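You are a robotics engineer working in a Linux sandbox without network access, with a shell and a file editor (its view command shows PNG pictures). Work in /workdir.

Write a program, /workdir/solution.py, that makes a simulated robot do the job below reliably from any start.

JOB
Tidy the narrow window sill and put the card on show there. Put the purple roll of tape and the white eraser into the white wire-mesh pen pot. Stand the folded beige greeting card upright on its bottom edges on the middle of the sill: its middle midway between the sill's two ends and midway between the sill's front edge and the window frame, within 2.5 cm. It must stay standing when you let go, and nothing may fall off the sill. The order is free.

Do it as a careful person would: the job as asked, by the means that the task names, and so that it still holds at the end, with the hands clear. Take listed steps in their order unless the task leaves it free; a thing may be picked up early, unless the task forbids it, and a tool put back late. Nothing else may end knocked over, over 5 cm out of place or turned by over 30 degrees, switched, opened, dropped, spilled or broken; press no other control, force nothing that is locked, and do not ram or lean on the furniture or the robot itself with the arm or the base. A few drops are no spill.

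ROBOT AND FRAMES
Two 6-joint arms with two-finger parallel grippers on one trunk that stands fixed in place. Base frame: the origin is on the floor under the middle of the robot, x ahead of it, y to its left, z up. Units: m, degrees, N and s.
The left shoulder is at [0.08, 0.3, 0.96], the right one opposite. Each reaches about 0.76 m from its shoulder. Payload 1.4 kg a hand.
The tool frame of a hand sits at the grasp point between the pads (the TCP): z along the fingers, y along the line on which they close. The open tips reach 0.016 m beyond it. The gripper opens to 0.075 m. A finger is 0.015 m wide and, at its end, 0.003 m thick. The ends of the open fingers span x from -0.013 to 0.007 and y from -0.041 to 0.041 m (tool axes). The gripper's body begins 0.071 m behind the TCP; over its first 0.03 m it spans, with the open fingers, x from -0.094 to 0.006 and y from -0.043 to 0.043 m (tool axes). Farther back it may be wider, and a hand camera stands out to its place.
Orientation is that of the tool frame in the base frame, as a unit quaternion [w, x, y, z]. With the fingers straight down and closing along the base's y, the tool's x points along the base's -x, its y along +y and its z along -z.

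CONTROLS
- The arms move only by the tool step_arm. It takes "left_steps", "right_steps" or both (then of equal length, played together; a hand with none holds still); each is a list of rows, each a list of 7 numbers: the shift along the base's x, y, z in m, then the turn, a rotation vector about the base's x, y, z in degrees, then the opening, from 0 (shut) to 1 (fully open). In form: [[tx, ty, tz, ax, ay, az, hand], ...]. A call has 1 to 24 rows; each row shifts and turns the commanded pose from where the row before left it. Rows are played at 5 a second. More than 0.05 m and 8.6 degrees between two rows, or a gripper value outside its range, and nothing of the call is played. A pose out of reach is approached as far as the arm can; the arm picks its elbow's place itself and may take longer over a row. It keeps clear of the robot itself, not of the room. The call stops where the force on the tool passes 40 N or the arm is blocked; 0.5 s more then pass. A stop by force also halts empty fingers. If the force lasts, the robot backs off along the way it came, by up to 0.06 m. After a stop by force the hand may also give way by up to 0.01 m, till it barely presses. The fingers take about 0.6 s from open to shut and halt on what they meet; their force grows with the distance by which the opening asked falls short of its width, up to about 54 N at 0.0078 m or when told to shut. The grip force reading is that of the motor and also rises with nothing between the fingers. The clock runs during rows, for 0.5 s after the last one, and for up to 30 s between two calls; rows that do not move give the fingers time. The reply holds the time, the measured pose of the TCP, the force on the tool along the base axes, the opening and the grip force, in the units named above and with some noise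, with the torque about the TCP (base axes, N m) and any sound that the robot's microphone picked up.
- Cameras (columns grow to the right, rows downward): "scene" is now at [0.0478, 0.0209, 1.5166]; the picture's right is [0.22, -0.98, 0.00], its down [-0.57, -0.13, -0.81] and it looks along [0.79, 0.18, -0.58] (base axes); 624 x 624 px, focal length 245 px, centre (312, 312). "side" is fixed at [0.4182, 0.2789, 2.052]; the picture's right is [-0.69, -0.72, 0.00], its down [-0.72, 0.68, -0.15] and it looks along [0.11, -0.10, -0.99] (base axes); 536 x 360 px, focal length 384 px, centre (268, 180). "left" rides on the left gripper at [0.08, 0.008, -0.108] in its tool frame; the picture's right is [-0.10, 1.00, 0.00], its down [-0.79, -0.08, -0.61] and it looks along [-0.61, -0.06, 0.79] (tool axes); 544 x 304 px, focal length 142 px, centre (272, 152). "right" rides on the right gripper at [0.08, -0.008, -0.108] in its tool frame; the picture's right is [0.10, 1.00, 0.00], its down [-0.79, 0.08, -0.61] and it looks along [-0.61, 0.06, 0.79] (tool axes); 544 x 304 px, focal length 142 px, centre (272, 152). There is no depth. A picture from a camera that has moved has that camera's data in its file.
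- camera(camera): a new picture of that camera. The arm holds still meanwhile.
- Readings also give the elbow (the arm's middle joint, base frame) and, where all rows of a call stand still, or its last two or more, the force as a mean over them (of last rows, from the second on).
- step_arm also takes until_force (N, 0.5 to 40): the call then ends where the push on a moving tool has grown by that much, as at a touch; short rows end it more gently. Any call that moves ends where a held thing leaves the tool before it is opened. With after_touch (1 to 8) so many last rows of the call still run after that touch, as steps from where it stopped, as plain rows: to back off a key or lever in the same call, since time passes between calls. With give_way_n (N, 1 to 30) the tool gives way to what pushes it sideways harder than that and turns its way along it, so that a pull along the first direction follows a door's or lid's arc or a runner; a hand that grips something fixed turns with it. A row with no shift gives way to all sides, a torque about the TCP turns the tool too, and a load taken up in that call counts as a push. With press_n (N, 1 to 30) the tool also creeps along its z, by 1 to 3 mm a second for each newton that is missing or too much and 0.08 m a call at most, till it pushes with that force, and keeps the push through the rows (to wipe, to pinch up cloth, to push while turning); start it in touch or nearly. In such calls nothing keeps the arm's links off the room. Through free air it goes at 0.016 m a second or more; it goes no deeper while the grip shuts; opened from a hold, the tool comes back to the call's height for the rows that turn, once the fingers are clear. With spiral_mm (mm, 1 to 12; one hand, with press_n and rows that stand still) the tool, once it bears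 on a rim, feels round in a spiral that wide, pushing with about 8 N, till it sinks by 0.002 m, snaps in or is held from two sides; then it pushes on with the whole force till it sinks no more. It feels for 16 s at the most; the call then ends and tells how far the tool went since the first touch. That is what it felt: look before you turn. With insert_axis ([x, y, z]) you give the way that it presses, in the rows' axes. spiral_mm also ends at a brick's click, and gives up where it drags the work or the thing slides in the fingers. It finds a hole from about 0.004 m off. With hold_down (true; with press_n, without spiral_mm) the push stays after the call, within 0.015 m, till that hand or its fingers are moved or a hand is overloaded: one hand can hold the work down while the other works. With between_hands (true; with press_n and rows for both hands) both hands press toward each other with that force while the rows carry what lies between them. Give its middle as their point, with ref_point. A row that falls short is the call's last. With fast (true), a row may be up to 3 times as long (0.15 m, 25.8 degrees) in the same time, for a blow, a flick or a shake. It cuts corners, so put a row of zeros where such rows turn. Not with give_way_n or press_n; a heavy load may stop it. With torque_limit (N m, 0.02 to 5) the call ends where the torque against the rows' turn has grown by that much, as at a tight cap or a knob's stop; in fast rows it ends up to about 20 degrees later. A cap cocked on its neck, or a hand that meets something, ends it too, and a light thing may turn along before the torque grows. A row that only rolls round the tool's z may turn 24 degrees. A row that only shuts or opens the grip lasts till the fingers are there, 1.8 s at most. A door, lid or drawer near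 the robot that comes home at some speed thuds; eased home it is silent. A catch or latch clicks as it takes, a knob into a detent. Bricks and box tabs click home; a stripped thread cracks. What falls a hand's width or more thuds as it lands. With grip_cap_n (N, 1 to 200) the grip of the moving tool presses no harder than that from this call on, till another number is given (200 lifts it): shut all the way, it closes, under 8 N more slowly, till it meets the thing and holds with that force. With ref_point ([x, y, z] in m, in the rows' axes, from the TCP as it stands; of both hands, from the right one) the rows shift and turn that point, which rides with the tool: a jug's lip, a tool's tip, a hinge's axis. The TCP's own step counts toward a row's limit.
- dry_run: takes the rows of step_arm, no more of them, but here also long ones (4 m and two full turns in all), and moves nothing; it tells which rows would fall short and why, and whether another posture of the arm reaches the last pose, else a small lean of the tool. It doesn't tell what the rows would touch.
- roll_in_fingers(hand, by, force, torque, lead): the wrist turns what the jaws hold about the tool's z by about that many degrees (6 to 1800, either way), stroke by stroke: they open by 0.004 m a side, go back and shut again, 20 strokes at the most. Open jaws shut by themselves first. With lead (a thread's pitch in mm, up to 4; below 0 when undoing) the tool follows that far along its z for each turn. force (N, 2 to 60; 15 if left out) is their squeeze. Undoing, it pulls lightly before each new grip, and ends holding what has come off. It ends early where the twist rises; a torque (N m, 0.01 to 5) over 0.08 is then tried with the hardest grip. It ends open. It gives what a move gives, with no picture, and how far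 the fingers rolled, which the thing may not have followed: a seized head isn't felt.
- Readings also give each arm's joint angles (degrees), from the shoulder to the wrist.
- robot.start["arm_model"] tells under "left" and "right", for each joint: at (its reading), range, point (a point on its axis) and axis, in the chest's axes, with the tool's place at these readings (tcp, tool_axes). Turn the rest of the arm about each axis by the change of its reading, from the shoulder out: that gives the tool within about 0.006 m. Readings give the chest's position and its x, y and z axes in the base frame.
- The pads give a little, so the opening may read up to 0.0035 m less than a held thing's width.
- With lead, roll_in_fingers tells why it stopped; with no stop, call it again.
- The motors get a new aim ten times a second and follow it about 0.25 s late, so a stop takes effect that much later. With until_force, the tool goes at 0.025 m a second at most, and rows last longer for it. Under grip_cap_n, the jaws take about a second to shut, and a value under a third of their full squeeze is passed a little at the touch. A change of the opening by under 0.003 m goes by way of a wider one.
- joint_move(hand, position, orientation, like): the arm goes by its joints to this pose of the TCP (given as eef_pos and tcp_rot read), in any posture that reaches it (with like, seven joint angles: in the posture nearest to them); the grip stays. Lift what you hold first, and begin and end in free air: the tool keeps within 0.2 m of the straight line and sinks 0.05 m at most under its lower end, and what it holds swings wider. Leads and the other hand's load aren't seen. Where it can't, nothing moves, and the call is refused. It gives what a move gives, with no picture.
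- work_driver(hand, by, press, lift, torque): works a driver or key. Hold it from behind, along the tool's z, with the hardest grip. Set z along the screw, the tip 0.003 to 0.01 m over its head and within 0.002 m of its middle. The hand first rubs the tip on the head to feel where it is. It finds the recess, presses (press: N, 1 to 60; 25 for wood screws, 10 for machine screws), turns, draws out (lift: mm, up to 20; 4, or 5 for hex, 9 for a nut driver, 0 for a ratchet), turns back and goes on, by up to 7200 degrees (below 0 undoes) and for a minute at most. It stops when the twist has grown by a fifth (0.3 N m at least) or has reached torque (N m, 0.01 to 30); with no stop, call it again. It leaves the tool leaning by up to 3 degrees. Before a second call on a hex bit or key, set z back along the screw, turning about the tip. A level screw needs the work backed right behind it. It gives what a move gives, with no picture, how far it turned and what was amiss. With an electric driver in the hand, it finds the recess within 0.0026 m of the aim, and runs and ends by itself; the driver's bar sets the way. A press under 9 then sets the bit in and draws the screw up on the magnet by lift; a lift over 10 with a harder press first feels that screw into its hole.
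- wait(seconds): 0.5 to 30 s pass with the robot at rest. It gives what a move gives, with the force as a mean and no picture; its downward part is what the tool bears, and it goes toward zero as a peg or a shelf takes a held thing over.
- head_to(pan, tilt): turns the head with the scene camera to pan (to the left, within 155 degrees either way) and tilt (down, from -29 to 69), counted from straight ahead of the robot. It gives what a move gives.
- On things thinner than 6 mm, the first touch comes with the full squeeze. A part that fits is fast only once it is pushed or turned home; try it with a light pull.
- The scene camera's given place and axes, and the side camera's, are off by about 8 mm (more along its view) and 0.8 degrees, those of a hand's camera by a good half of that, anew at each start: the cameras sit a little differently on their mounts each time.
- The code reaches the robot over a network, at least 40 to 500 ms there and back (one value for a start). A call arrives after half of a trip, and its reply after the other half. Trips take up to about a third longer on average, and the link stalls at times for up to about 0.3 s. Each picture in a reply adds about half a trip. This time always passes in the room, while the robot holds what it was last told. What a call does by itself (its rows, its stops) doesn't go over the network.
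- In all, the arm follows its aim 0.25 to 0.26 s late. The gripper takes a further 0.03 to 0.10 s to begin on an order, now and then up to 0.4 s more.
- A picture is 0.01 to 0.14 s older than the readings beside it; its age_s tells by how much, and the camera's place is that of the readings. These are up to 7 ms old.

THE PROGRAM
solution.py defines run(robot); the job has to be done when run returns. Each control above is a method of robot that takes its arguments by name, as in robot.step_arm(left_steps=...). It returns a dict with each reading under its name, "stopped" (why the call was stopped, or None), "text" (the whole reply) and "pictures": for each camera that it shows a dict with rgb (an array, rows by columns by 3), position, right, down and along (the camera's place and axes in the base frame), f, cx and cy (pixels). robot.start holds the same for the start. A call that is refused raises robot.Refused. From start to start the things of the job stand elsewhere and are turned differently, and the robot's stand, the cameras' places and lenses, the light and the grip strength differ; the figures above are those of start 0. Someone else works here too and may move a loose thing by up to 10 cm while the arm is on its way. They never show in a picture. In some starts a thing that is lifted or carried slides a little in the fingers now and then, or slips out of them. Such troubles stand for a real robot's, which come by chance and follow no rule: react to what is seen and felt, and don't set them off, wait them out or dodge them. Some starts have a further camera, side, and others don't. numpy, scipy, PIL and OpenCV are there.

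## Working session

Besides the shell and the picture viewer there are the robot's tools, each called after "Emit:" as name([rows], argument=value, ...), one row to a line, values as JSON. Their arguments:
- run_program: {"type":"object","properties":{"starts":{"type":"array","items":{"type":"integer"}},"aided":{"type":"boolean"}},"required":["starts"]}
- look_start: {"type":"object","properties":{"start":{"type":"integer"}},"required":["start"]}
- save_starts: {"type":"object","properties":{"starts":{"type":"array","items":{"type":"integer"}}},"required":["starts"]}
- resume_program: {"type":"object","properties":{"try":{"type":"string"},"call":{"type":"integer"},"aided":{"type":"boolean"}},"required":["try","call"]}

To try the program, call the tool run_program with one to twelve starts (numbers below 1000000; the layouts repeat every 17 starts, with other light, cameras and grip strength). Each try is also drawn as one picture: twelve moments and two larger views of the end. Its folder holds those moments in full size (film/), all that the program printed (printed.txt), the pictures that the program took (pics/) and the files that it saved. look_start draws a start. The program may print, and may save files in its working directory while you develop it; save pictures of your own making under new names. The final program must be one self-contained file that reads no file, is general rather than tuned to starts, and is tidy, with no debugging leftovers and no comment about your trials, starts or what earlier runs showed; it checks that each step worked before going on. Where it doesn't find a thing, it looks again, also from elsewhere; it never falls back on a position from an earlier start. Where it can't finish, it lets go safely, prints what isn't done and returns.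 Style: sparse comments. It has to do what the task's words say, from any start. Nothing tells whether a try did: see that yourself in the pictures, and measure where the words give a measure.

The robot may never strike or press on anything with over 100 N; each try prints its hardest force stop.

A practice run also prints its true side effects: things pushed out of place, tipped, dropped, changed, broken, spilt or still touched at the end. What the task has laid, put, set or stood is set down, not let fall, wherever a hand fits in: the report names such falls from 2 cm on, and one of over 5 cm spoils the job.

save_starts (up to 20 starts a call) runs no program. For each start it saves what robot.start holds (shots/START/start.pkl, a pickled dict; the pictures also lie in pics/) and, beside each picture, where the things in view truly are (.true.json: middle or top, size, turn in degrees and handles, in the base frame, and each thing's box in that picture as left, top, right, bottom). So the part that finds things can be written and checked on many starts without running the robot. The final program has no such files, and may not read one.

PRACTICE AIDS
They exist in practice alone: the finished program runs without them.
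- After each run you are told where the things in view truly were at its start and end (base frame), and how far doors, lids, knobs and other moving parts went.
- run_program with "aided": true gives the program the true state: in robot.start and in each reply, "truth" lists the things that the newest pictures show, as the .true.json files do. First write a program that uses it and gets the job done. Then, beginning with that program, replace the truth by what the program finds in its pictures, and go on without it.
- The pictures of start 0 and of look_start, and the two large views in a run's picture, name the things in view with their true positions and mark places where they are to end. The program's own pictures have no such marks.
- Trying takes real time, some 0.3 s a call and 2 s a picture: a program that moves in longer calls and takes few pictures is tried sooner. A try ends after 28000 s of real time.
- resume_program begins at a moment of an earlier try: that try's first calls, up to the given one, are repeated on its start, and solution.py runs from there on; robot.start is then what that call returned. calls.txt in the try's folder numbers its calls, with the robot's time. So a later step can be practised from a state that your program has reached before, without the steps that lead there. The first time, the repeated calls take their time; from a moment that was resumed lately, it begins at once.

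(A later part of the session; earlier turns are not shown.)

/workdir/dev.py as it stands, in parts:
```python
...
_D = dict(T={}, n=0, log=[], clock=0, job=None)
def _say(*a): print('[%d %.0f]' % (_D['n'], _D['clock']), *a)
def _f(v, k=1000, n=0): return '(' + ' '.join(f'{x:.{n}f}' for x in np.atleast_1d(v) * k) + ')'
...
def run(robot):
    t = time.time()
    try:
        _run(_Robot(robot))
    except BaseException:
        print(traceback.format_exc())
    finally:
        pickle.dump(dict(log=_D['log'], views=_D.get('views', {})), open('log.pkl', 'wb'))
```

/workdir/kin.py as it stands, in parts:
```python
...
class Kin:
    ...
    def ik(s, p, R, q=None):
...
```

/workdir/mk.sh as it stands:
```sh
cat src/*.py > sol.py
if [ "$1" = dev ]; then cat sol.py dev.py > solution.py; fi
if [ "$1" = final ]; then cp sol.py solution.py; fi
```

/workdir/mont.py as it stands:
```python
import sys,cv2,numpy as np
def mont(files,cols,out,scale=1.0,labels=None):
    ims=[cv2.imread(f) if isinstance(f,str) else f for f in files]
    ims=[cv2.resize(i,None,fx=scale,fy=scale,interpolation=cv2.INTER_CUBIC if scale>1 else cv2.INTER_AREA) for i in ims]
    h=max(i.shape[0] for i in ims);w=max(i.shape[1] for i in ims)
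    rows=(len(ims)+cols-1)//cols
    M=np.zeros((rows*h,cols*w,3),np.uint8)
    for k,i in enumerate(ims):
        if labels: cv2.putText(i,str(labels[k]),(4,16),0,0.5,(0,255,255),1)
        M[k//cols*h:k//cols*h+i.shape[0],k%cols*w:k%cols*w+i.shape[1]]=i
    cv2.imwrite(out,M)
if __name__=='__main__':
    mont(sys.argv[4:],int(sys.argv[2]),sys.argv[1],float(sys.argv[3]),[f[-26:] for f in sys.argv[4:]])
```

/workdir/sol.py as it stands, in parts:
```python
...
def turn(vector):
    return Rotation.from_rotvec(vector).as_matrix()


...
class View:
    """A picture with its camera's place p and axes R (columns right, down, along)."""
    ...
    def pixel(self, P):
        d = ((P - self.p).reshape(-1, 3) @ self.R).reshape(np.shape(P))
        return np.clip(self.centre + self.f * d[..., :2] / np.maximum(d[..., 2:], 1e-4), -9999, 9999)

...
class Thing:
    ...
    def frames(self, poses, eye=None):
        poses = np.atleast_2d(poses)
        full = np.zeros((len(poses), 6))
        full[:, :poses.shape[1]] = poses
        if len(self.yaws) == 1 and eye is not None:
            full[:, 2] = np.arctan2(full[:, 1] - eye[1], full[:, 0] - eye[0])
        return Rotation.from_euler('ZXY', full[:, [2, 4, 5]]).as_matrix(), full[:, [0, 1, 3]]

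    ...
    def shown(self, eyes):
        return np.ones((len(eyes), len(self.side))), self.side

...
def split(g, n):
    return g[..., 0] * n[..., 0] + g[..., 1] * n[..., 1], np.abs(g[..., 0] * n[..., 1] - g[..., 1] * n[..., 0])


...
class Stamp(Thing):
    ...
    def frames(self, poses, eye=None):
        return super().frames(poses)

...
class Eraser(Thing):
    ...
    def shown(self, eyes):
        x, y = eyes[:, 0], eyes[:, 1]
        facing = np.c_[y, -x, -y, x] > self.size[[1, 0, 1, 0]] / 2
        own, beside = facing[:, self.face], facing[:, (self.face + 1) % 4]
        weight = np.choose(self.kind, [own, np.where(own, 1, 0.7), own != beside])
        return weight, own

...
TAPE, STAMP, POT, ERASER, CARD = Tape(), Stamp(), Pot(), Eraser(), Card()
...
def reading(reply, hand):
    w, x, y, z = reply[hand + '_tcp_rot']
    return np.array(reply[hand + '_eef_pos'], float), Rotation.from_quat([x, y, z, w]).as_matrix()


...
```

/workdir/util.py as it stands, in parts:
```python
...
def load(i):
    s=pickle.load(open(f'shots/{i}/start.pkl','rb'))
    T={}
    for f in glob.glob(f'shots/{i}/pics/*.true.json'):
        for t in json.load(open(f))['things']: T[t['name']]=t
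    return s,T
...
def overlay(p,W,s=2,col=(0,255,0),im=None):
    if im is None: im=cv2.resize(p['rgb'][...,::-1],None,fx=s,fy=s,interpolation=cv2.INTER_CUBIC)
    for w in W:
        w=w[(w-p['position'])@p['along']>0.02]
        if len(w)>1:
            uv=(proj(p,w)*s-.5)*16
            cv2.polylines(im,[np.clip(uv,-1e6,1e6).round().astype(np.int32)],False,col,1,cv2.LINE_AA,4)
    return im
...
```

View /workdir/runs/005_start1/film.png

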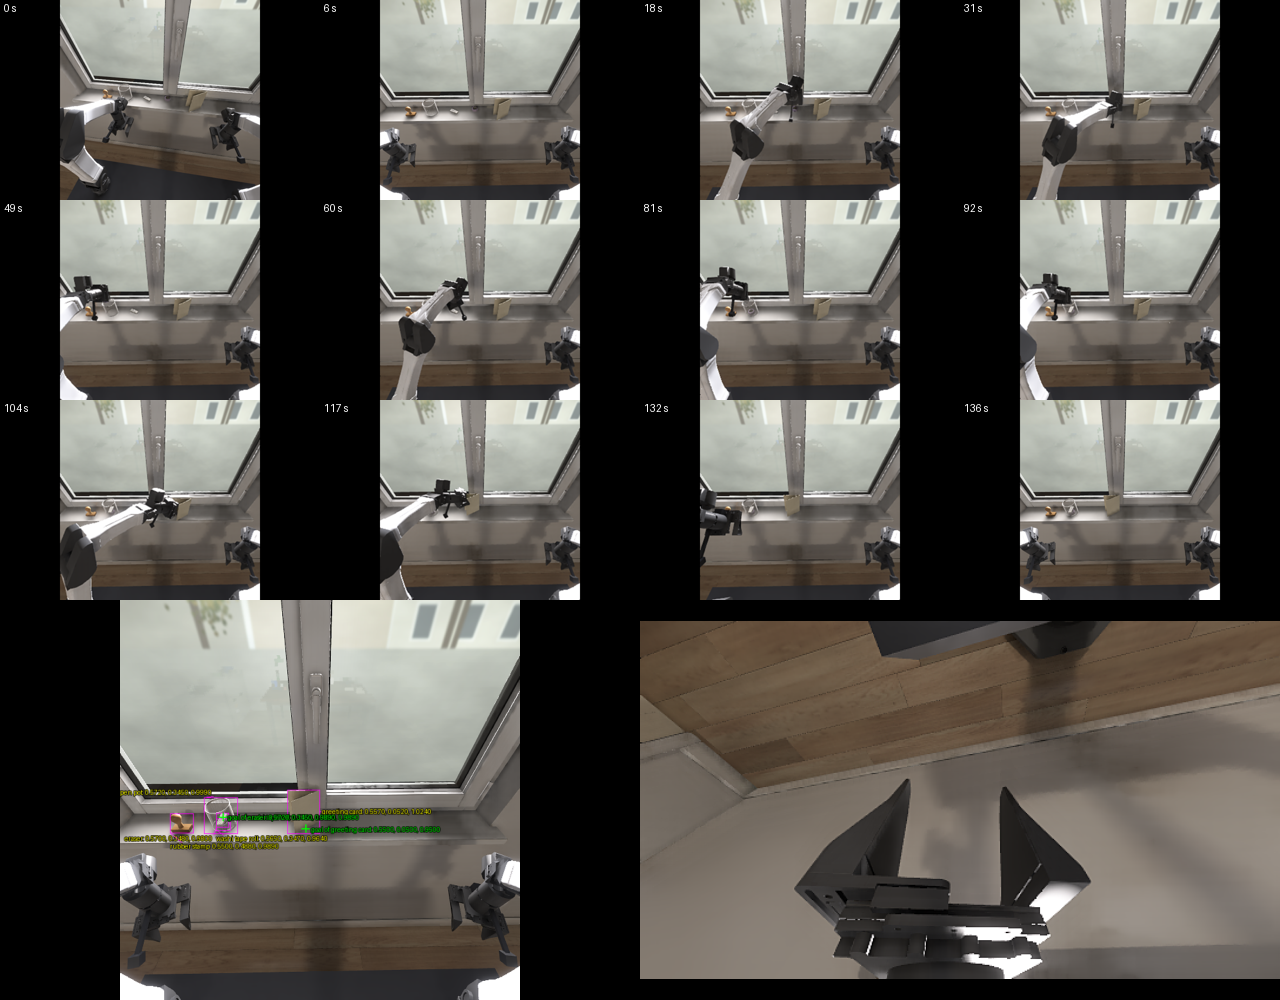

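```bash
cd /workdir && cat > fr.py <<'EOF'
from util import *
from sol import *
from kin import Kin
def series(run,h='left'):
    L=pickle.load(open(f'runs/{run}/log.pkl','rb'))['log'];s=L[0][2];K=Kin(s,h);p,R=reading(s,h);q=K.at.copy();out=[]
    for name,kw,r in L[1:]:
        if h+'_steps' in kw:
            Q=[]
            for row in np.array(kw[h+'_steps']):
                p=p+row[:3];R=turn(np.radians(row[3:6]))@R
                q,e=K.ik(p,R,q);Q.append(np.degrees(q))
            qr=np.degrees(K.ik(*reading(r,h),q)[0])
            out.append((np.array(Q),qr,r))
    return out
if __name__=='__main__':
    np.set_printoptions(precision=2,suppress=True,linewidth=170,sign=' ',floatmode='fixed')
    last=None
    for Q,qr,r in series(sys.argv[1]):
        print(Q[-1]-qr,'  dq',(qr-last) if last is not None else '',qr[1:3].round());last=qr
EOF
python3 fr.py 005_start1
```

```text
[-0.04  0.47  0.30 -0.18 -0.27 -0.07]   dq  [   8.00  129.00]
[-0.13 -0.23 -0.44  0.30 -0.32 -0.05]   dq [ 25.19 -24.04 -30.57  26.23  -2.86   5.70] [-16.00  98.00]
[-0.05  0.53 -0.55  0.25  0.22  0.12]   dq [ 14.12  22.74 -27.21   3.09   6.70  12.22] [  7.00  71.00]
[ 0.28  0.93 -1.10  0.86  0.63  0.46]   dq [ 22.65  37.93 -34.36 -13.99  16.71  16.44] [ 45.00  37.00]
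[-0.25 -0.79  0.25  0.05 -0.38 -0.45]   dq [ -1.17  -9.44  29.55 -29.44  -4.69  -9.99] [ 35.00  66.00]
[-0.20 -0.89  0.40 -0.15 -0.35 -0.28]   dq [-0.64 -1.19  0.37 -0.04 -1.23 -0.97] [ 34.00  67.00]
[ 0.11 -1.02  1.12 -1.01  0.23  0.13]   dq [ 2.09 -0.34  3.08 -5.34 10.31  5.67] [ 34.00  70.00]
[-0.18  0.69  0.31 -0.32  0.06  0.14]   dq [-0.27  1.66  4.40 -8.10 -0.02 -0.05] [ 35.00  74.00]
[-0.17  0.41 -0.18 -0.14 -0.18  0.00]   dq [-0.30  2.08 -0.52  0.64  0.07  0.14] [ 37.00  74.00]
[-0.23  0.26  0.14 -0.29 -0.36 -0.07]   dq [ 0.08 -0.19 -0.72  0.28 -0.06 -0.06] [ 37.00  73.00]
[-0.23  0.20  0.72 -0.78 -0.53 -0.19]   dq [-0.08  0.13  0.74 -0.88 -0.01  0.06] [ 37.00  74.00]
[-0.13  0.25 -0.16  0.38 -0.16 -0.07]   dq [-0.10 -0.04  0.89 -1.16 -0.37 -0.12] [ 37.00  75.00]
[-0.13 -0.14 -0.91  0.74 -0.14 -0.04]   dq [ 0.01 -0.03 -1.33  2.13 -0.02 -0.03] [ 37.00  73.00]
[-0.22  0.02  0.24 -0.46 -0.60 -0.61]   dq [-38.55 -25.28  10.34   7.94 -31.82 -21.10] [ 12.00  84.00]
[-0.27 -0.21 -0.20 -0.21 -0.54 -0.31]   dq [-0.06 -0.08  2.24 -1.71 -0.45 -1.04] [ 12.00  86.00]
[-0.32 -0.39 -0.63 -0.03 -0.53 -0.12]   dq [-0.00 -0.03 -0.03  0.06  0.06  0.09] [ 12.00  86.00]
[-0.27 -0.53 -0.80  0.02 -0.57  0.06]   dq [-0.09 -0.05 -0.25  0.14  0.06  0.02] [ 12.00  86.00]
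[-0.18 -0.68  0.25 -0.26 -0.15  0.17]   dq [-0.15 -0.78  2.05 -2.02 -0.24 -0.08] [ 11.00  88.00]
[-0.14 -0.52 -0.06  0.12 -0.15  0.13]   dq [ 0.04 -0.29  1.34 -0.66  0.43  0.15] [ 11.00  89.00]
[-0.15 -0.43 -0.09 -0.13 -0.17  0.23]   dq [ 0.05 -0.02  2.10 -1.67  0.01 -0.13] [ 11.00  91.00]
[-0.16 -0.42 -0.07 -0.15 -0.18  0.22]   dq [ 0.01 -0.00 -0.02  0.02  0.01  0.01] [ 11.00  91.00]
[-0.03 -0.08 -0.70  0.62  0.10  0.09]   dq [-0.14  0.10 -4.36  3.60 -0.30  0.23] [ 11.00  87.00]
[-0.18  0.77 -0.83  0.60  0.09  0.07]   dq [ 29.05  31.43 -45.78  51.06  40.21  55.96] [ 42.00  41.00]
[-0.28  0.66 -0.28  0.19 -0.12  0.15]   dq [-0.12  0.48  0.29 -0.26  0.08 -0.13] [ 43.00  41.00]
[ 0.17  0.93 -1.15  0.62  0.36  0.23]   dq [  1.98   9.07 -10.56  11.08   3.88  15.95] [ 52.00  31.00]
[ 0.17 -0.39  1.67 -1.06  0.46  0.23]   dq [ 0.49  1.59 -3.66  2.17  0.50  0.12] [ 53.00  27.00]
[ 0.25  0.72 -0.78  0.45  0.59  0.28]   dq [ 1.96 -0.59  3.67 -1.85  5.79  4.25] [ 53.00  31.00]
[-0.11  0.11 -0.00 -0.21 -0.20 -0.57]   dq [-3.85  0.18  4.30 -7.89 -0.09 -4.92] [ 53.00  35.00]
[-0.33 -0.36  1.03 -0.64 -0.90 -0.58]   dq [-0.14 -0.70  2.20 -2.02 -0.13 -0.77] [ 52.00  37.00]
[-0.21 -0.19  0.75 -0.55 -0.60 -0.46]   dq [-0.12 -0.16  0.27 -0.09 -0.30 -0.11] [ 52.00  37.00]
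[-0.20 -0.03  0.63 -0.69 -0.53 -0.49]   dq [-0.02  1.72 -6.21  4.59 -0.07  0.03] [ 54.00  31.00]
[-0.02 -0.27 -0.69  0.32 -0.17 -0.54]   dq [-28.54 -28.45  27.62 -26.74 -47.59 -71.35] [ 25.00  59.00]
[-0.01 -0.98 -0.30 -0.19 -0.31 -0.45]   dq [-0.01 -0.07 -0.79  0.60  0.09 -0.28] [ 25.00  58.00]
[-0.01 -0.99 -0.15 -0.20 -0.20 -0.28]   dq [ 0.01 -0.64  0.16 -0.48 -0.26 -0.08] [ 25.00  58.00]
[ 0.18 -0.48 -0.27 -0.13  0.07 -0.06]   dq [ 0.05 -0.48  2.60 -2.63 -0.11  0.13] [ 24.00  61.00]
[ 0.20  0.01 -0.86  0.28  0.23  0.15]   dq [ 0.18  0.04  0.41 -0.31  0.10  0.01] [ 24.00  61.00]
[ 0.19 -0.64 -0.17 -0.26  0.29  0.05]   dq [ 0.02 -0.95  8.77 -7.00  0.10  0.30] [ 23.00  70.00]
[ 0.23 -0.85  0.26 -0.99  0.28  0.12]   dq [-0.04  0.21 -0.43  0.73  0.01 -0.07] [ 23.00  70.00]
[ 0.21  0.65 -0.41  0.32  0.14  0.08]   dq [  0.01   1.17 -12.92   9.10   0.19  -0.05] [ 25.00  57.00]
[ 0.32  0.98 -1.35  0.22 -0.22 -0.33]   dq [ 44.71  -3.10  20.50 -23.63 -11.10  -6.66] [ 22.00  77.00]
[ 0.13  0.89 -1.34  0.26 -0.37 -0.35]   dq [ 0.43  0.24 -0.65 -0.28 -0.19 -0.18] [ 22.00  77.00]
[-0.20 -0.23 -0.34 -0.09 -0.52  0.24]   dq [ -0.41   0.25   7.59 -17.87  -2.43   2.59] [ 22.00  84.00]
[-0.09 -0.60 -0.23  0.06 -0.27  0.26]   dq [-0.45 -0.71  0.80 -0.41 -0.44  0.58] [ 21.00  85.00]
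[ 0.20  1.05 -1.36  0.86  0.28  0.41]   dq [  1.71   9.99 -16.42   4.52   1.48   1.09] [ 31.00  68.00]
[ 0.19  0.90 -1.32  0.92  0.29  0.30]   dq [ 0.27  1.81 -1.30  0.88  0.50  0.29] [ 33.00  67.00]
[ 0.14  0.70 -0.86  0.42  0.19  0.11]   dq [ 0.05  0.21 -0.46  0.49  0.10  0.19] [ 33.00  67.00]
[ 0.07  0.66 -1.01  0.56  0.01 -0.07]   dq [ 0.07  0.10 -2.86  2.75  0.20  0.06] [ 33.00  64.00]
[-0.09 -0.83  0.26  0.39 -0.45 -0.46]   dq [-24.76 -13.83  19.61   0.58 -21.42 -13.51] [ 20.00  83.00]
[-0.17 -0.50 -0.25  0.60 -0.74 -0.87]   dq [-0.21 -1.60  1.31 -0.12 -0.32  0.04] [ 18.00  85.00]
[-0.03 -0.23 -0.52  0.28 -0.40 -0.57]   dq [ 0.18  0.05 -0.14  0.40 -0.64 -0.49] [ 18.00  85.00]
[ 0.18 -0.02 -0.65 -0.10  0.05 -0.22]   dq [-0.07  0.06 -0.14  0.05 -0.11 -0.06] [ 18.00  85.00]
[ 0.15  0.26 -0.97 -0.21  0.04  0.04]   dq [ 0.25 -0.08  0.19 -0.25  0.47  0.10] [ 18.00  85.00]
[ 0.24  0.44  0.27 -0.56  0.22  0.16]   dq [-0.13  0.16  1.56 -2.94 -0.19  0.13] [ 18.00  86.00]
[ 0.20  0.44  0.26 -0.53  0.18  0.14]   dq [ 0.04 -0.01  0.01 -0.02  0.04  0.03] [ 18.00  86.00]
[ 0.17  0.45  0.22 -0.49  0.15  0.12]   dq [ 0.03 -0.01  0.04 -0.04  0.03  0.02] [ 18.00  86.00]
[-0.12 -0.76  0.44  0.21 -0.51 -0.48]   dq [-5.24 -7.12  8.63  1.29 -4.00 -3.30] [ 11.00  95.00]
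[ 0.05 -0.07 -0.64  0.32  0.32  0.31]   dq [-15.94 -28.51   2.55  52.24  38.27  18.74] [-17.00  98.00]
[ 0.05  0.24  0.34  0.10  0.34  0.02]   dq [-24.49  24.21  30.97 -26.54   3.46  -4.24] [   7.00  128.00]
```

```bash
cd /workdir && python3 - <<'EOF'
s=open('dev.py').read()
s=s.replace("def _say(*a): print('[%d %.0f]' % (_D['n'], _D['clock']), *a)","""_D['txt'] = []
def _say(*a): _D['txt'].append('[%d %.0f] ' % (_D['n'], _D['clock']) + ' '.join(map(str, a)))
_print = print
def print(*a): _say('PRINT', *a); _print(*a)""")
s=s.replace("    finally:\n","    finally:\n        open('trace.txt', 'w').write('\\n'.join(_D['txt']) + '\\n')\n")
open('dev.py','w').write(s)
EOF
sh mk.sh dev
```

```text
(no output)
```

Emit:
run_program(starts=[0,2,3,4,5,6,7,8,9,11,14,15], aided=true)

```text
start 0: the program ran to its end; ended at 110 s after 70 calls; force stops 0; side effects: none; picture: runs/006_start0/film.png
truly, at the start (base frame, m): washi tape roll middle [0.638, 0.103, 0.96], turned 34.0 degrees; pen pot middle [0.58, 0.496, 0.999], turned 178.0 degrees; eraser middle [0.648, 0.334, 0.956], turned -178.0 degrees; greeting card middle [0.628, -0.104, 1.024], turned 90.0 degrees; window sill top [0.6, 0.05, 0.95], turned -90.0 degrees; rubber stamp middle [0.6, 0.629, 0.989], turned 90.0 degrees
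truly, at the end (base frame, m): washi tape roll middle [0.58, 0.496, 0.964], turned 34.0 degrees; pen pot middle [0.58, 0.496, 0.999], turned 178.0 degrees; eraser middle [0.581, 0.498, 0.98], turned 179.0 degrees; greeting card middle [0.599, 0.053, 1.024], turned 90.0 degrees; window sill top [0.6, 0.05, 0.95], turned -90.0 degrees; rubber stamp middle [0.6, 0.629, 0.989], turned 90.0 degrees
truly, parts that move: window handle turns from 0 (shut) to 90 (open) degrees: 0 at the start, 0 to 0 on the way, 0 at the end
not done: []

start 2: the program ran to its end; ended at 121 s after 78 calls; force stops 0; side effects: none; picture: runs/006_start2/film.png
truly, at the start (base frame, m): washi tape roll middle [0.574, 0.05, 0.96], turned -12.0 degrees; pen pot middle [0.559, 0.389, 0.999], turned 174.0 degrees; eraser middle [0.579, 0.135, 0.956], turned -18.0 degrees; greeting card middle [0.562, -0.241, 1.024], turned 90.0 degrees; window sill top [0.55, 0.05, 0.95], turned -90.0 degrees; rubber stamp middle [0.55, 0.501, 0.989], turned 90.0 degrees
truly, at the end (base frame, m): washi tape roll middle [0.56, 0.391, 0.964], turned -12.0 degrees; pen pot middle [0.559, 0.389, 0.999], turned 174.0 degrees; eraser middle [0.559, 0.388, 0.98], turned 0.0 degrees; greeting card middle [0.552, 0.044, 1.024], turned 91.0 degrees; window sill top [0.55, 0.05, 0.95], turned -90.0 degrees; rubber stamp middle [0.55, 0.501, 0.989], turned 90.0 degrees
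truly, parts that move: window handle turns from 0 (shut) to 90 (open) degrees: 0 at the start, 0 to 0 on the way, 0 at the end
not done: []

start 3: the program ran to its end; ended at 113 s after 70 calls; force stops 0; side effects: pen pot was pushed out of place; eraser is still touched; pen pot was dropped, not set down; picture: runs/006_start3/film.png
truly, at the start (base frame, m): washi tape roll middle [0.559, 0.003, 0.96], turned -5.0 degrees; pen pot middle [0.591, 0.338, 0.999], turned -22.0 degrees; eraser middle [0.594, 0.217, 0.956], turned 139.0 degrees; greeting card middle [0.567, -0.171, 1.024], turned 90.0 degrees; window sill top [0.55, 0.05, 0.95], turned -90.0 degrees; rubber stamp middle [0.55, 0.509, 0.989], turned 90.0 degrees
truly, at the end (base frame, m): washi tape roll middle [0.423, 0.324, 0.014], turned -82.0 degrees; pen pot middle [0.435, 0.333, 0.049], turned -29.0 degrees; eraser middle [0.274, 0.319, 0.999], turned 179.0 degrees; greeting card middle [0.567, -0.171, 1.024], turned 90.0 degrees; window sill top [0.55, 0.05, 0.95], turned -90.0 degrees; rubber stamp middle [0.55, 0.509, 0.989], turned 90.0 degrees
truly, parts that move: window handle turns from 0 (shut) to 90 (open) degrees: 0 at the start, 0 to 0 on the way, 0 at the end
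the eraser is not where it was
the left hand does not get to its place
Traceback (most recent call last):
  File "solution.py", line 1190, in work
    self.put_in_pot(thing)
    ~~~~~~~~~~~~~~~^^^^^^^
  File "solution.py", line 1161, in put_in_pot
    self.stow(arm, grasp)
    ~~~~~~~~~^^^^^^^^^^^^
  File "solution.py", line 1130, in stow
    arm.settle(inside, 0.003)
    ~~~~~~~~~~^^^^^^^^^^^^^^^
  File "solution.py", line 923, in settle
    raise Stuck(f'the {self.hand} hand does not get to its place')
<run_path>.Stuck: the left hand does not get to its place

During handling of the above exception, another exception occurred:

Traceback (most recent call last):
  File "solution.py", line 1257, in run
    _run(_Robot(robot))
    ~~~~^^^^^^^^^^^^^^^
  File "solution.py", line 1198, in run
    job.work()
    ~~~~~~~~^^
  File "solution.py", line 1193, in work
    self.survey()
    ~~~~~~~~~~~^^
  File "solution.py", line 1012, in survey
    self.park(arm)
    ~~~~~~~~~^^^^^
  File "solution.py", line 1059, in park
    self.go(arm, arm.ready_pose(), 0.03)
    ~~~~~~~^^^^^^^^^^^^^^^^^^^^^^^^^^^^^
  File "solution.py", line 1054, in go
    arm.settle(pose, within)
    ~~~~~~~~~~^^^^^^^^^^^^^^
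  File "solution.py", line 923, in settle
    raise Stuck(f'the {self.hand} hand does not get to its place')
<run_path>.Stuck: the left hand does not get to its place

start 4: the program ran to its end; ended at 248 s after 110 calls; force stops 0; side effects: none; picture: runs/006_start4/film.png
truly, at the start (base frame, m): washi tape roll middle [0.498, -0.022, 0.96], turned -74.0 degrees; pen pot middle [0.484, 0.235, 0.999], turned -176.0 degrees; eraser middle [0.51, 0.074, 0.956], turned -173.0 degrees; greeting card middle [0.521, -0.26, 1.024], turned 90.0 degrees; window sill top [0.5, 0.0, 0.95], turned -90.0 degrees; rubber stamp middle [0.5, 0.36, 0.989], turned 90.0 degrees
truly, at the end (base frame, m): washi tape roll middle [0.485, 0.235, 0.964], turned -76.0 degrees; pen pot middle [0.484, 0.235, 0.999], turned -176.0 degrees; eraser middle [0.51, 0.074, 0.956], turned -173.0 degrees; greeting card middle [0.521, -0.26, 1.024], turned 90.0 degrees; window sill top [0.5, 0.0, 0.95], turned -90.0 degrees; rubber stamp middle [0.5, 0.36, 0.989], turned 90.0 degrees
truly, parts that move: window handle turns from 0 (shut) to 90 (open) degrees: 0 at the start, 0 to 0 on the way, 0 at the end
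the eraser is not where it was
the eraser is not where it was
the eraser is not where it was
the eraser is not where it was
the eraser is not where it was
the eraser is not where it was
the eraser is not where it was
the eraser is not where it was
the eraser is not where it was
the eraser is not where it was
the eraser is not where it was
not done: ['eraser', 'card']

start 5: the program ran to its end; ended at 117 s after 74 calls; force stops 0; side effects: none; picture: runs/006_start5/film.png
truly, at the start (base frame, m): washi tape roll middle [0.542, 0.166, 0.96], turned -50.0 degrees; pen pot middle [0.563, 0.511, 0.999], turned -165.0 degrees; eraser middle [0.607, 0.306, 0.956], turned 124.0 degrees; greeting card middle [0.532, 0.022, 1.024], turned 90.0 degrees; window sill top [0.55, 0.1, 0.95], turned -90.0 degrees; rubber stamp middle [0.55, 0.661, 0.989], turned 90.0 degrees
truly, at the end (base frame, m): washi tape roll middle [0.565, 0.509, 0.964], turned -50.0 degrees; pen pot middle [0.563, 0.511, 0.999], turned -165.0 degrees; eraser middle [0.566, 0.513, 0.98], turned 179.0 degrees; greeting card middle [0.552, 0.104, 1.024], turned 90.0 degrees; window sill top [0.55, 0.1, 0.95], turned -90.0 degrees; rubber stamp middle [0.55, 0.661, 0.989], turned 90.0 degrees
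truly, parts that move: window handle turns from 0 (shut) to 90 (open) degrees: 0 at the start, 0 to 0 on the way, 0 at the end
not done: []

start 6: the program ran to its end; ended at 149 s after 83 calls; force stops 0; side effects: none; picture: runs/006_start6/film.png
truly, at the start (base frame, m): washi tape roll middle [0.614, 0.164, 0.96], turned 105.0 degrees; pen pot middle [0.594, 0.352, 0.999], turned 137.0 degrees; eraser middle [0.533, 0.249, 0.956], turned -176.0 degrees; greeting card middle [0.568, -0.159, 1.024], turned 90.0 degrees; window sill top [0.55, 0.0, 0.95], turned -90.0 degrees; rubber stamp middle [0.55, 0.544, 0.989], turned 90.0 degrees
truly, at the end (base frame, m): washi tape roll middle [0.595, 0.352, 0.964], turned 104.0 degrees; pen pot middle [0.594, 0.352, 0.999], turned 137.0 degrees; eraser middle [0.596, 0.358, 0.98], turned 170.0 degrees; greeting card middle [0.55, 0.003, 1.024], turned 91.0 degrees; window sill top [0.55, 0.0, 0.95], turned -90.0 degrees; rubber stamp middle [0.55, 0.544, 0.989], turned 90.0 degrees
truly, parts that move: window handle turns from 0 (shut) to 90 (open) degrees: 0 at the start, 0 to 0 on the way, 0 at the end
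not done: []

start 7: the program ran to its end; ended at 274 s after 129 calls; force stops 0; side effects: eraser is still touched; picture: runs/006_start7/film.png
truly, at the start (base frame, m): washi tape roll middle [0.489, 0.203, 0.96], turned 114.0 degrees; pen pot middle [0.53, 0.408, 0.999], turned 2.0 degrees; eraser middle [0.541, 0.257, 0.956], turned -88.0 degrees; greeting card middle [0.489, -0.215, 1.024], turned 90.0 degrees; window sill top [0.5, 0.05, 0.95], turned -90.0 degrees; rubber stamp middle [0.5, 0.597, 0.989], turned 90.0 degrees
truly, at the end (base frame, m): washi tape roll middle [0.531, 0.409, 0.964], turned 114.0 degrees; pen pot middle [0.53, 0.408, 0.999], turned 2.0 degrees; eraser middle [0.233, 0.419, 0.838], turned -70.0 degrees; greeting card middle [0.489, -0.215, 1.024], turned 90.0 degrees; window sill top [0.5, 0.05, 0.95], turned -90.0 degrees; rubber stamp middle [0.5, 0.597, 0.989], turned 90.0 degrees
truly, parts that move: window handle turns from 0 (shut) to 90 (open) degrees: 0 at the start, 0 to 0 on the way, 0 at the end
the pot is not where it was
the eraser is not where it was
the eraser is not where it was
the eraser is not where it was
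the eraser is not where it was
the eraser is not where it was
the eraser is not where it was
the eraser is not where it was
the eraser is not where it was
the eraser is not where it was
the eraser is not where it was
not done: ['eraser', 'card']

start 8: the program ran to its end; ended at 142 s after 103 calls; force stops 0; side effects: none; picture: runs/006_start8/film.png
truly, at the start (base frame, m): washi tape roll middle [0.571, 0.18, 0.96], turned 81.0 degrees; pen pot middle [0.626, 0.535, 0.999], turned -33.0 degrees; eraser middle [0.607, 0.261, 0.956], turned -66.0 degrees; greeting card middle [0.59, -0.134, 1.024], turned 90.0 degrees; window sill top [0.6, 0.1, 0.95], turned -90.0 degrees; rubber stamp middle [0.6, 0.691, 0.989], turned 90.0 degrees
truly, at the end (base frame, m): washi tape roll middle [0.624, 0.544, 0.964], turned 90.0 degrees; pen pot middle [0.626, 0.535, 0.999], turned -33.0 degrees; eraser middle [0.629, 0.537, 0.98], turned 10.0 degrees; greeting card middle [0.597, 0.107, 1.024], turned 91.0 degrees; window sill top [0.6, 0.1, 0.95], turned -90.0 degrees; rubber stamp middle [0.6, 0.691, 0.989], turned 90.0 degrees
truly, parts that move: window handle turns from 0 (shut) to 90 (open) degrees: 0 at the start, 0 to 0 on the way, 0 at the end
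not done: []

start 9: the program ran to its end; ended at 127 s after 89 calls; force stops 0; side effects: none; picture: runs/006_start9/film.png
truly, at the start (base frame, m): washi tape roll middle [0.608, 0.226, 0.96], turned -130.0 degrees; pen pot middle [0.586, 0.399, 0.999], turned 177.0 degrees; eraser middle [0.576, 0.312, 0.956], turned 120.0 degrees; greeting card middle [0.533, -0.13, 1.024], turned 90.0 degrees; window sill top [0.55, 0.05, 0.95], turned -90.0 degrees; rubber stamp middle [0.55, 0.616, 0.989], turned 90.0 degrees
truly, at the end (base frame, m): washi tape roll middle [0.593, 0.398, 0.964], turned -126.0 degrees; pen pot middle [0.586, 0.399, 0.999], turned 177.0 degrees; eraser middle [0.592, 0.4, 0.98], turned 97.0 degrees; greeting card middle [0.55, 0.052, 1.024], turned 91.0 degrees; window sill top [0.55, 0.05, 0.95], turned -90.0 degrees; rubber stamp middle [0.55, 0.616, 0.989], turned 90.0 degrees
truly, parts that move: window handle turns from 0 (shut) to 90 (open) degrees: 0 at the start, 0 to 0 on the way, 0 at the end
not done: []

start 11: the program ran to its end; ended at 123 s after 78 calls; force stops 0; side effects: none; picture: runs/006_start11/film.png
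truly, at the start (base frame, m): washi tape roll middle [0.659, 0.058, 0.96], turned 74.0 degrees; pen pot middle [0.625, 0.383, 0.999], turned 80.0 degrees; eraser middle [0.579, 0.185, 0.956], turned -165.0 degrees; greeting card middle [0.572, -0.074, 1.024], turned 90.0 degrees; window sill top [0.6, 0.05, 0.95], turned -90.0 degrees; rubber stamp middle [0.6, 0.505, 0.989], turned 90.0 degrees
truly, at the end (base frame, m): washi tape roll middle [0.618, 0.384, 0.964], turned 84.0 degrees; pen pot middle [0.625, 0.383, 0.999], turned 80.0 degrees; eraser middle [0.627, 0.381, 0.98], turned -170.0 degrees; greeting card middle [0.601, 0.049, 1.024], turned 90.0 degrees; window sill top [0.6, 0.05, 0.95], turned -90.0 degrees; rubber stamp middle [0.6, 0.505, 0.989], turned 90.0 degrees
truly, parts that move: window handle turns from 0 (shut) to 90 (open) degrees: 0 at the start, 0 to 0 on the way, 0 at the end
not done: []

start 14: the program ran to its end; ended at 178 s after 95 calls; force stops 0; side effects: none; picture: runs/006_start14/film.png
truly, at the start (base frame, m): washi tape roll middle [0.582, -0.123, 0.96], turned -23.0 degrees; pen pot middle [0.562, 0.223, 0.999], turned -64.0 degrees; eraser middle [0.557, 0.038, 0.956], turned 115.0 degrees; greeting card middle [0.519, -0.473, 1.024], turned 90.0 degrees; window sill top [0.55, 0.0, 0.95], turned -90.0 degrees; rubber stamp middle [0.55, 0.343, 0.989], turned 90.0 degrees
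truly, at the end (base frame, m): washi tape roll middle [0.552, 0.225, 0.964], turned -13.0 degrees; pen pot middle [0.555, 0.224, 0.999], turned -65.0 degrees; eraser middle [0.553, 0.224, 0.98], turned 180.0 degrees; greeting card middle [0.553, 0.001, 1.024], turned 91.0 degrees; window sill top [0.55, 0.0, 0.95], turned -90.0 degrees; rubber stamp middle [0.55, 0.343, 0.989], turned 90.0 degrees
truly, parts that move: window handle turns from 0 (shut) to 90 (open) degrees: 0 at the start, 0 to 0 on the way, 0 at the end
not done: []

start 15: the program ran to its end; ended at 105 s after 69 calls; force stops 0; side effects: none; picture: runs/006_start15/film.png
truly, at the start (base frame, m): washi tape roll middle [0.606, 0.146, 0.96], turned -79.0 degrees; pen pot middle [0.529, 0.435, 0.999], turned -35.0 degrees; eraser middle [0.503, 0.221, 0.956], turned -94.0 degrees; greeting card middle [0.566, -0.14, 1.024], turned 90.0 degrees; window sill top [0.55, 0.0, 0.95], turned -90.0 degrees; rubber stamp middle [0.55, 0.535, 0.989], turned 90.0 degrees
truly, at the end (base frame, m): washi tape roll middle [0.527, 0.434, 0.964], turned -79.0 degrees; pen pot middle [0.529, 0.435, 0.999], turned -35.0 degrees; eraser middle [0.526, 0.434, 0.98], turned 0.0 degrees; greeting card middle [0.55, 0.002, 1.024], turned 90.0 degrees; window sill top [0.55, 0.0, 0.95], turned -90.0 degrees; rubber stamp middle [0.55, 0.535, 0.989], turned 90.0 degrees
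truly, parts that move: window handle turns from 0 (shut) to 90 (open) degrees: 0 at the start, 0 to 0 on the way, 0 at the end
not done: []
```

```bash
cd /workdir; awk -F'[][ ]' '$2>=24' runs/006_start3/trace.txt | head -90 | cut -c1-190
```

```text
[24 33] move l (-31 -131 22)(0 52)(62) miss (0.0 0.4 -0.9) (-0.0 -0.1) 
[25 34] move l (-31 -131 16)(0 52)(62) miss (0.4 -0.4 -0.7) (-0.0 -0.1) 
[26 37] fingers 0 w 41.3 22.3 (-30 -131 19)(-0 53)(0)
[27 38] move l (-31 -131 28)(0 52)(41) miss (1.0 -0.1 5.9) (-0.3 0.5) w 41.3
[29 46] move l (-30 -131 34)(-0 53)(54) (33 285 155)(0 60)(54) (33 285 140)(0 60)(54) miss (0.6 0.1 0.3) (0.3 -0.6) w 41.3
[30 46]   locate (7 8 5) 1.5 shift (3 -2 2) (-0.7 -0.1 -0.1) sd (0.2 1.8 0.4) q 3.6
[30 46] look left (36 283 142)(0 59)(41) eye z 126
[30 46]   find pen pot (37 289)(0) 0.38  err(-4 1)(0)
[30 46]   find eraser (42 170)(-41) 0.24 LOW err(-2 4)(0)
[31 49] move l (36 283 142)(0 59)(54) (32 289 132)(0 60)(54) miss (0.8 -0.3 -11.0) (-0.1 -1.3) w 41.3
[32 50] move l (32 289 132)(0 60)(54) miss (-0.7 -0.6 0.0) (0.0 0.3) w 41.3
[33 51] move l (32 289 121)(0 60)(54) miss (0.0 0.6 5.4) (0.1 0.5) w 41.3
[34 52] move l (32 289 121)(0 60)(54) miss (-0.4 0.4 0.8) (0.0 0.3) w 41.3
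[35 53] heard: thud
[35 53] fingers 54 w 54.2 0.1 (32 290 121)(0 60)(54)
[36 54] move l (32 289 142)(0 60)(54) miss (-0.4 0.1 3.7) (0.1 0.9) 
[36 54] grasp eraser (38 168 16)(-41 35)(40) room 12
[37 59] move l (32 289 161)(0 61)(40) (38 168 106)(0 61)(40) (38 168 66)(-41 40)(40) miss (1.0 1.3 5.9) (0.0 0.0) 
[38 60] move l (38 168 66)(-41 40)(40) miss (-0.8 -0.0 -13.7) (-0.1 -1.3) 
[39 61] move l (38 168 66)(-41 40)(40) miss (2.0 0.6 1.1) (-0.1 0.2) 
[40 61]   locate (5 6 5) 1.5 shift (-2 2 2) (0.0 0.1 0.1) sd (3.6 4.3 1.5) q 1.4
[40 61] look left (41 169 68)(-41 40)(40) eye z 95
[40 61]   find pen pot (54 296)(0) 0.14 LOW err(13 8)(0)
[40 61]   find eraser (42 169)(-44) 0.29 LOW err(-2 2)(-3)
[40 61] PRINT the eraser is not where it was
[41 65] move l (16 169 83)(-41 40)(75) (-242 271 133)(0 30)(75) miss (1.1 -2.4 7.5) (-0.5 1.0) 
[42 67] move l (-312 371 -107)(20 0)(75) miss (-1.9 -0.9 -0.9) (0.6 0.3) 
[44 68]   locate (25 25 25) 3.0 shift (-0 0 -0) (-0.2 -0.1 -0.7) sd (0.6 0.8 1.9) q 7.9
[44 68]   find stamp (-0 459)(0) 0.56  err(-0 0)(0)
[44 68]   find card (17 -222)(1) 1.20  err(-0 -1)(1)
[44 68]   find pen pot (37 285)(0) 0.33  err(-4 -3)(0)
[44 68]   find eraser (41 166)(-47) 0.46  err(-3 -1)(-6)
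[44 68] grasp eraser (38 168 16)(-35 35)(40) room 11
[45 74] move l (-242 271 133)(0 30)(75) miss (-0.4 1.0 -1.2) (0.1 -0.7) 
[46 78] move l (-242 272 132)(0 29)(40) (38 168 66)(-35 40)(40) miss (-4.1 2.6 2.1) (0.5 0.1) 
[47 79] move l (38 168 66)(-35 40)(40) miss (2.1 1.4 0.9) (0.2 -0.0) 
[48 79]   locate (5 6 5) 1.5 shift (2 3 -0) (-0.1 -0.2 0.6) sd (0.8 4.2 0.6) q 1.5
[48 79] look left (42 171 67)(-35 40)(40) eye z 94
[48 79]   find pen pot (34 286)(0) 0.15 LOW err(-7 -2)(0)
[48 79]   find eraser (44 168)(-42) 0.33  err(0 1)(-1)
[48 79] grasp eraser (46 164 16)(-30 40)(40) room 11
[49 81] move l (42 171 67)(-35 40)(40) (35 171 59)(-30 40)(40) miss (0.7 -0.7 -12.4) (-0.7 -1.1) 
[50 82] move l (35 171 59)(-30 40)(40) miss (-0.3 -0.0 2.2) (-0.4 0.4) 
[51 82]   locate (5 7 5) 1.5 shift (1 6 0) (0.3 0.1 -0.1) sd (0.7 6.1 0.7) q 1.7
[51 82] look left (35 172 61)(-31 40)(40) eye z 87
[51 82]   find pen pot (34 288)(0) 0.12 LOW err(-7 -0)(0)
[51 82]   find eraser (44 168)(-44) 0.31 LOW err(-0 1)(-3)
[51 82] grasp eraser (46 164 16)(-30 40)(40) room 11
[52 85] move l (46 164 22)(-30 40)(40) miss (-0.1 -0.1 16.1) (-0.0 1.6) 
[53 86] move l (46 164 22)(-30 40)(40) miss (1.0 -0.6 -4.6) (0.2 -0.6) 
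[54 86] move l (46 164 22)(-30 40)(40) miss (0.9 -0.4 -4.4) (0.2 -0.6) 
[55 87] move l (46 164 22)(-30 40)(40) miss (0.8 0.3 -3.8) (0.1 -0.1) 
[56 88] move l (46 164 22)(-30 40)(40) miss (-0.2 -0.1 -4.1) (0.1 -0.3) 
[57 90] move l (46 164 16)(-30 40)(40) miss (-0.3 0.2 1.5) (-0.0 0.1) 
[58 92] fingers 0 w 21.0 21.6 (46 164 17)(-30 40)(0)
[59 94] move l (46 164 28)(-30 40)(21) miss (-1.6 -0.8 1.8) (-0.2 0.0) w 21.0
[60 98] move l (20 164 120)(0 45)(34) (40 283 140)(0 45)(34) miss (-1.5 -1.0 6.5) (0.5 0.5) w 21.0
[61 99] move l (40 283 140)(0 45)(34) miss (0.2 -1.3 -0.7) (-0.3 -0.2) w 21.0
[62 99]   locate (5 8 5) 1.5 shift (-2 -1 0) (-0.4 0.1 -0.7) sd (0.2 1.6 0.6) q 3.3
[62 99] look left (39 278 139)(-1 45)(21) eye z 156
[62 99]   find pen pot (39 288)(0) 0.29  err(-2 0)(0)
[63 101] move l (39 278 139)(-1 45)(34) (42 287 133)(0 45)(34) miss (-1.2 0.7 -1.8) (-0.1 -0.4) w 21.0
[64 102] move l (42 287 133)(0 45)(34) miss (0.2 0.5 0.0) (0.0 -0.0) w 21.0
[65 104] move l (42 287 95)(0 45)(34) miss (9.6 -0.4 16.3) (-0.2 3.6) w 21.0
[66 105] move l (42 287 95)(0 45)(34) miss (6.2 1.0 15.3) (0.1 3.5) w 21.0
[67 106] move l (42 287 95)(0 45)(34) miss (3.5 -0.3 14.7) (0.1 2.6) w 21.0
[68 107] move l (42 287 95)(0 45)(34) miss (6.8 -0.1 14.3) (0.0 2.7) w 21.0
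[69 108] move l (42 287 95)(0 45)(34) miss (9.0 0.2 13.3) (0.1 3.1) w 21.0
[69 108] PRINT the left hand does not get to its place
[70 112] heard: thud
[70 112] move l (-79 287 148)(0 30)(75) (-240 270 132)(0 30)(75) miss (-30.3 -0.2 -72.2) (-0.1 -14.7) w 21.0
[70 112] PRINT Traceback (most recent call last):
<run_path>.Stuck: the left hand does not get to its place
During handling of the above exception, another exception occurred:
<run_path>.Stuck: the left hand does not get to its place
```

```bash
cd /workdir && cat > show.py <<'EOF'
# show.py run[:call,call] ... : pictures with what was found drawn in
from util import *
import sol
from sol import *
TH={t.name:t for t in (TAPE,STAMP,POT,ERASER,CARD)}
def pics(run):
    D=pickle.load(open(f'runs/{run}/log.pkl','rb'));out={};T={}
    for n,(name,kw,r) in enumerate(D['log']):
        T={**T,**{t['name']:t for t in r.get('truth',[])}}
        if name=='camera':
            V=View(r['pictures'][kw['camera']]);V.cam=kw['camera'];V.T=T;V.found=[]
            if n in D['views']:
                d=D['views'][n];V.p,V.R,V.found=d['p'],d['R'],d['found']
            out[n]=V
    return out
def draw(V,s=1,crop=None,marks=True):
    p=dict(rgb=V.rgb,position=V.p,right=V.R[:,0],down=V.R[:,1],along=V.R[:,2],f=V.f,cx=V.centre[0]+.5,cy=V.centre[1]+.5)
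    im=overlay(p,[],s)
    for n,x,sc in V.found*marks:
        if x is None or n not in TH: continue
        th=TH[n];R,t=th.frames(x,V.p);w,_=th.shown(((V.p-t)[:,None]@R)[:,0])
        im=overlay(p,list((th.strokes@R[0].T+t[0])[w[0]>0]),s,(0,255,0) if sc>th.enough else (0,0,255),im)
    if V.cam=='scene':
        c=int(V.pixel(np.array([0,0,.05]))[1]*s) if V.found else 300*s;im=im[max(0,c-152*s):c+152*s,40*s:584*s]
    return im
if __name__=='__main__':
    ims=[];lab=[];s=1;marks=True
    for a in sys.argv[1:]:
        if a[0]=='-':
            if a=='-n':marks=False
            else:s=int(a[1:])
            continue
        run,_,calls=a.partition(':');P=pics(run)
        for n in (map(int,calls.split(',')) if calls else P):
            ims.append(draw(P[n],s,marks=marks));lab.append(f'{run[4:]}:{n}')
    mont(ims,min(len(ims),3 if s==1 else 2),'v/a.png',1,lab)
EOF
python3 show.py 006_start3
```

```text
(no output)
```

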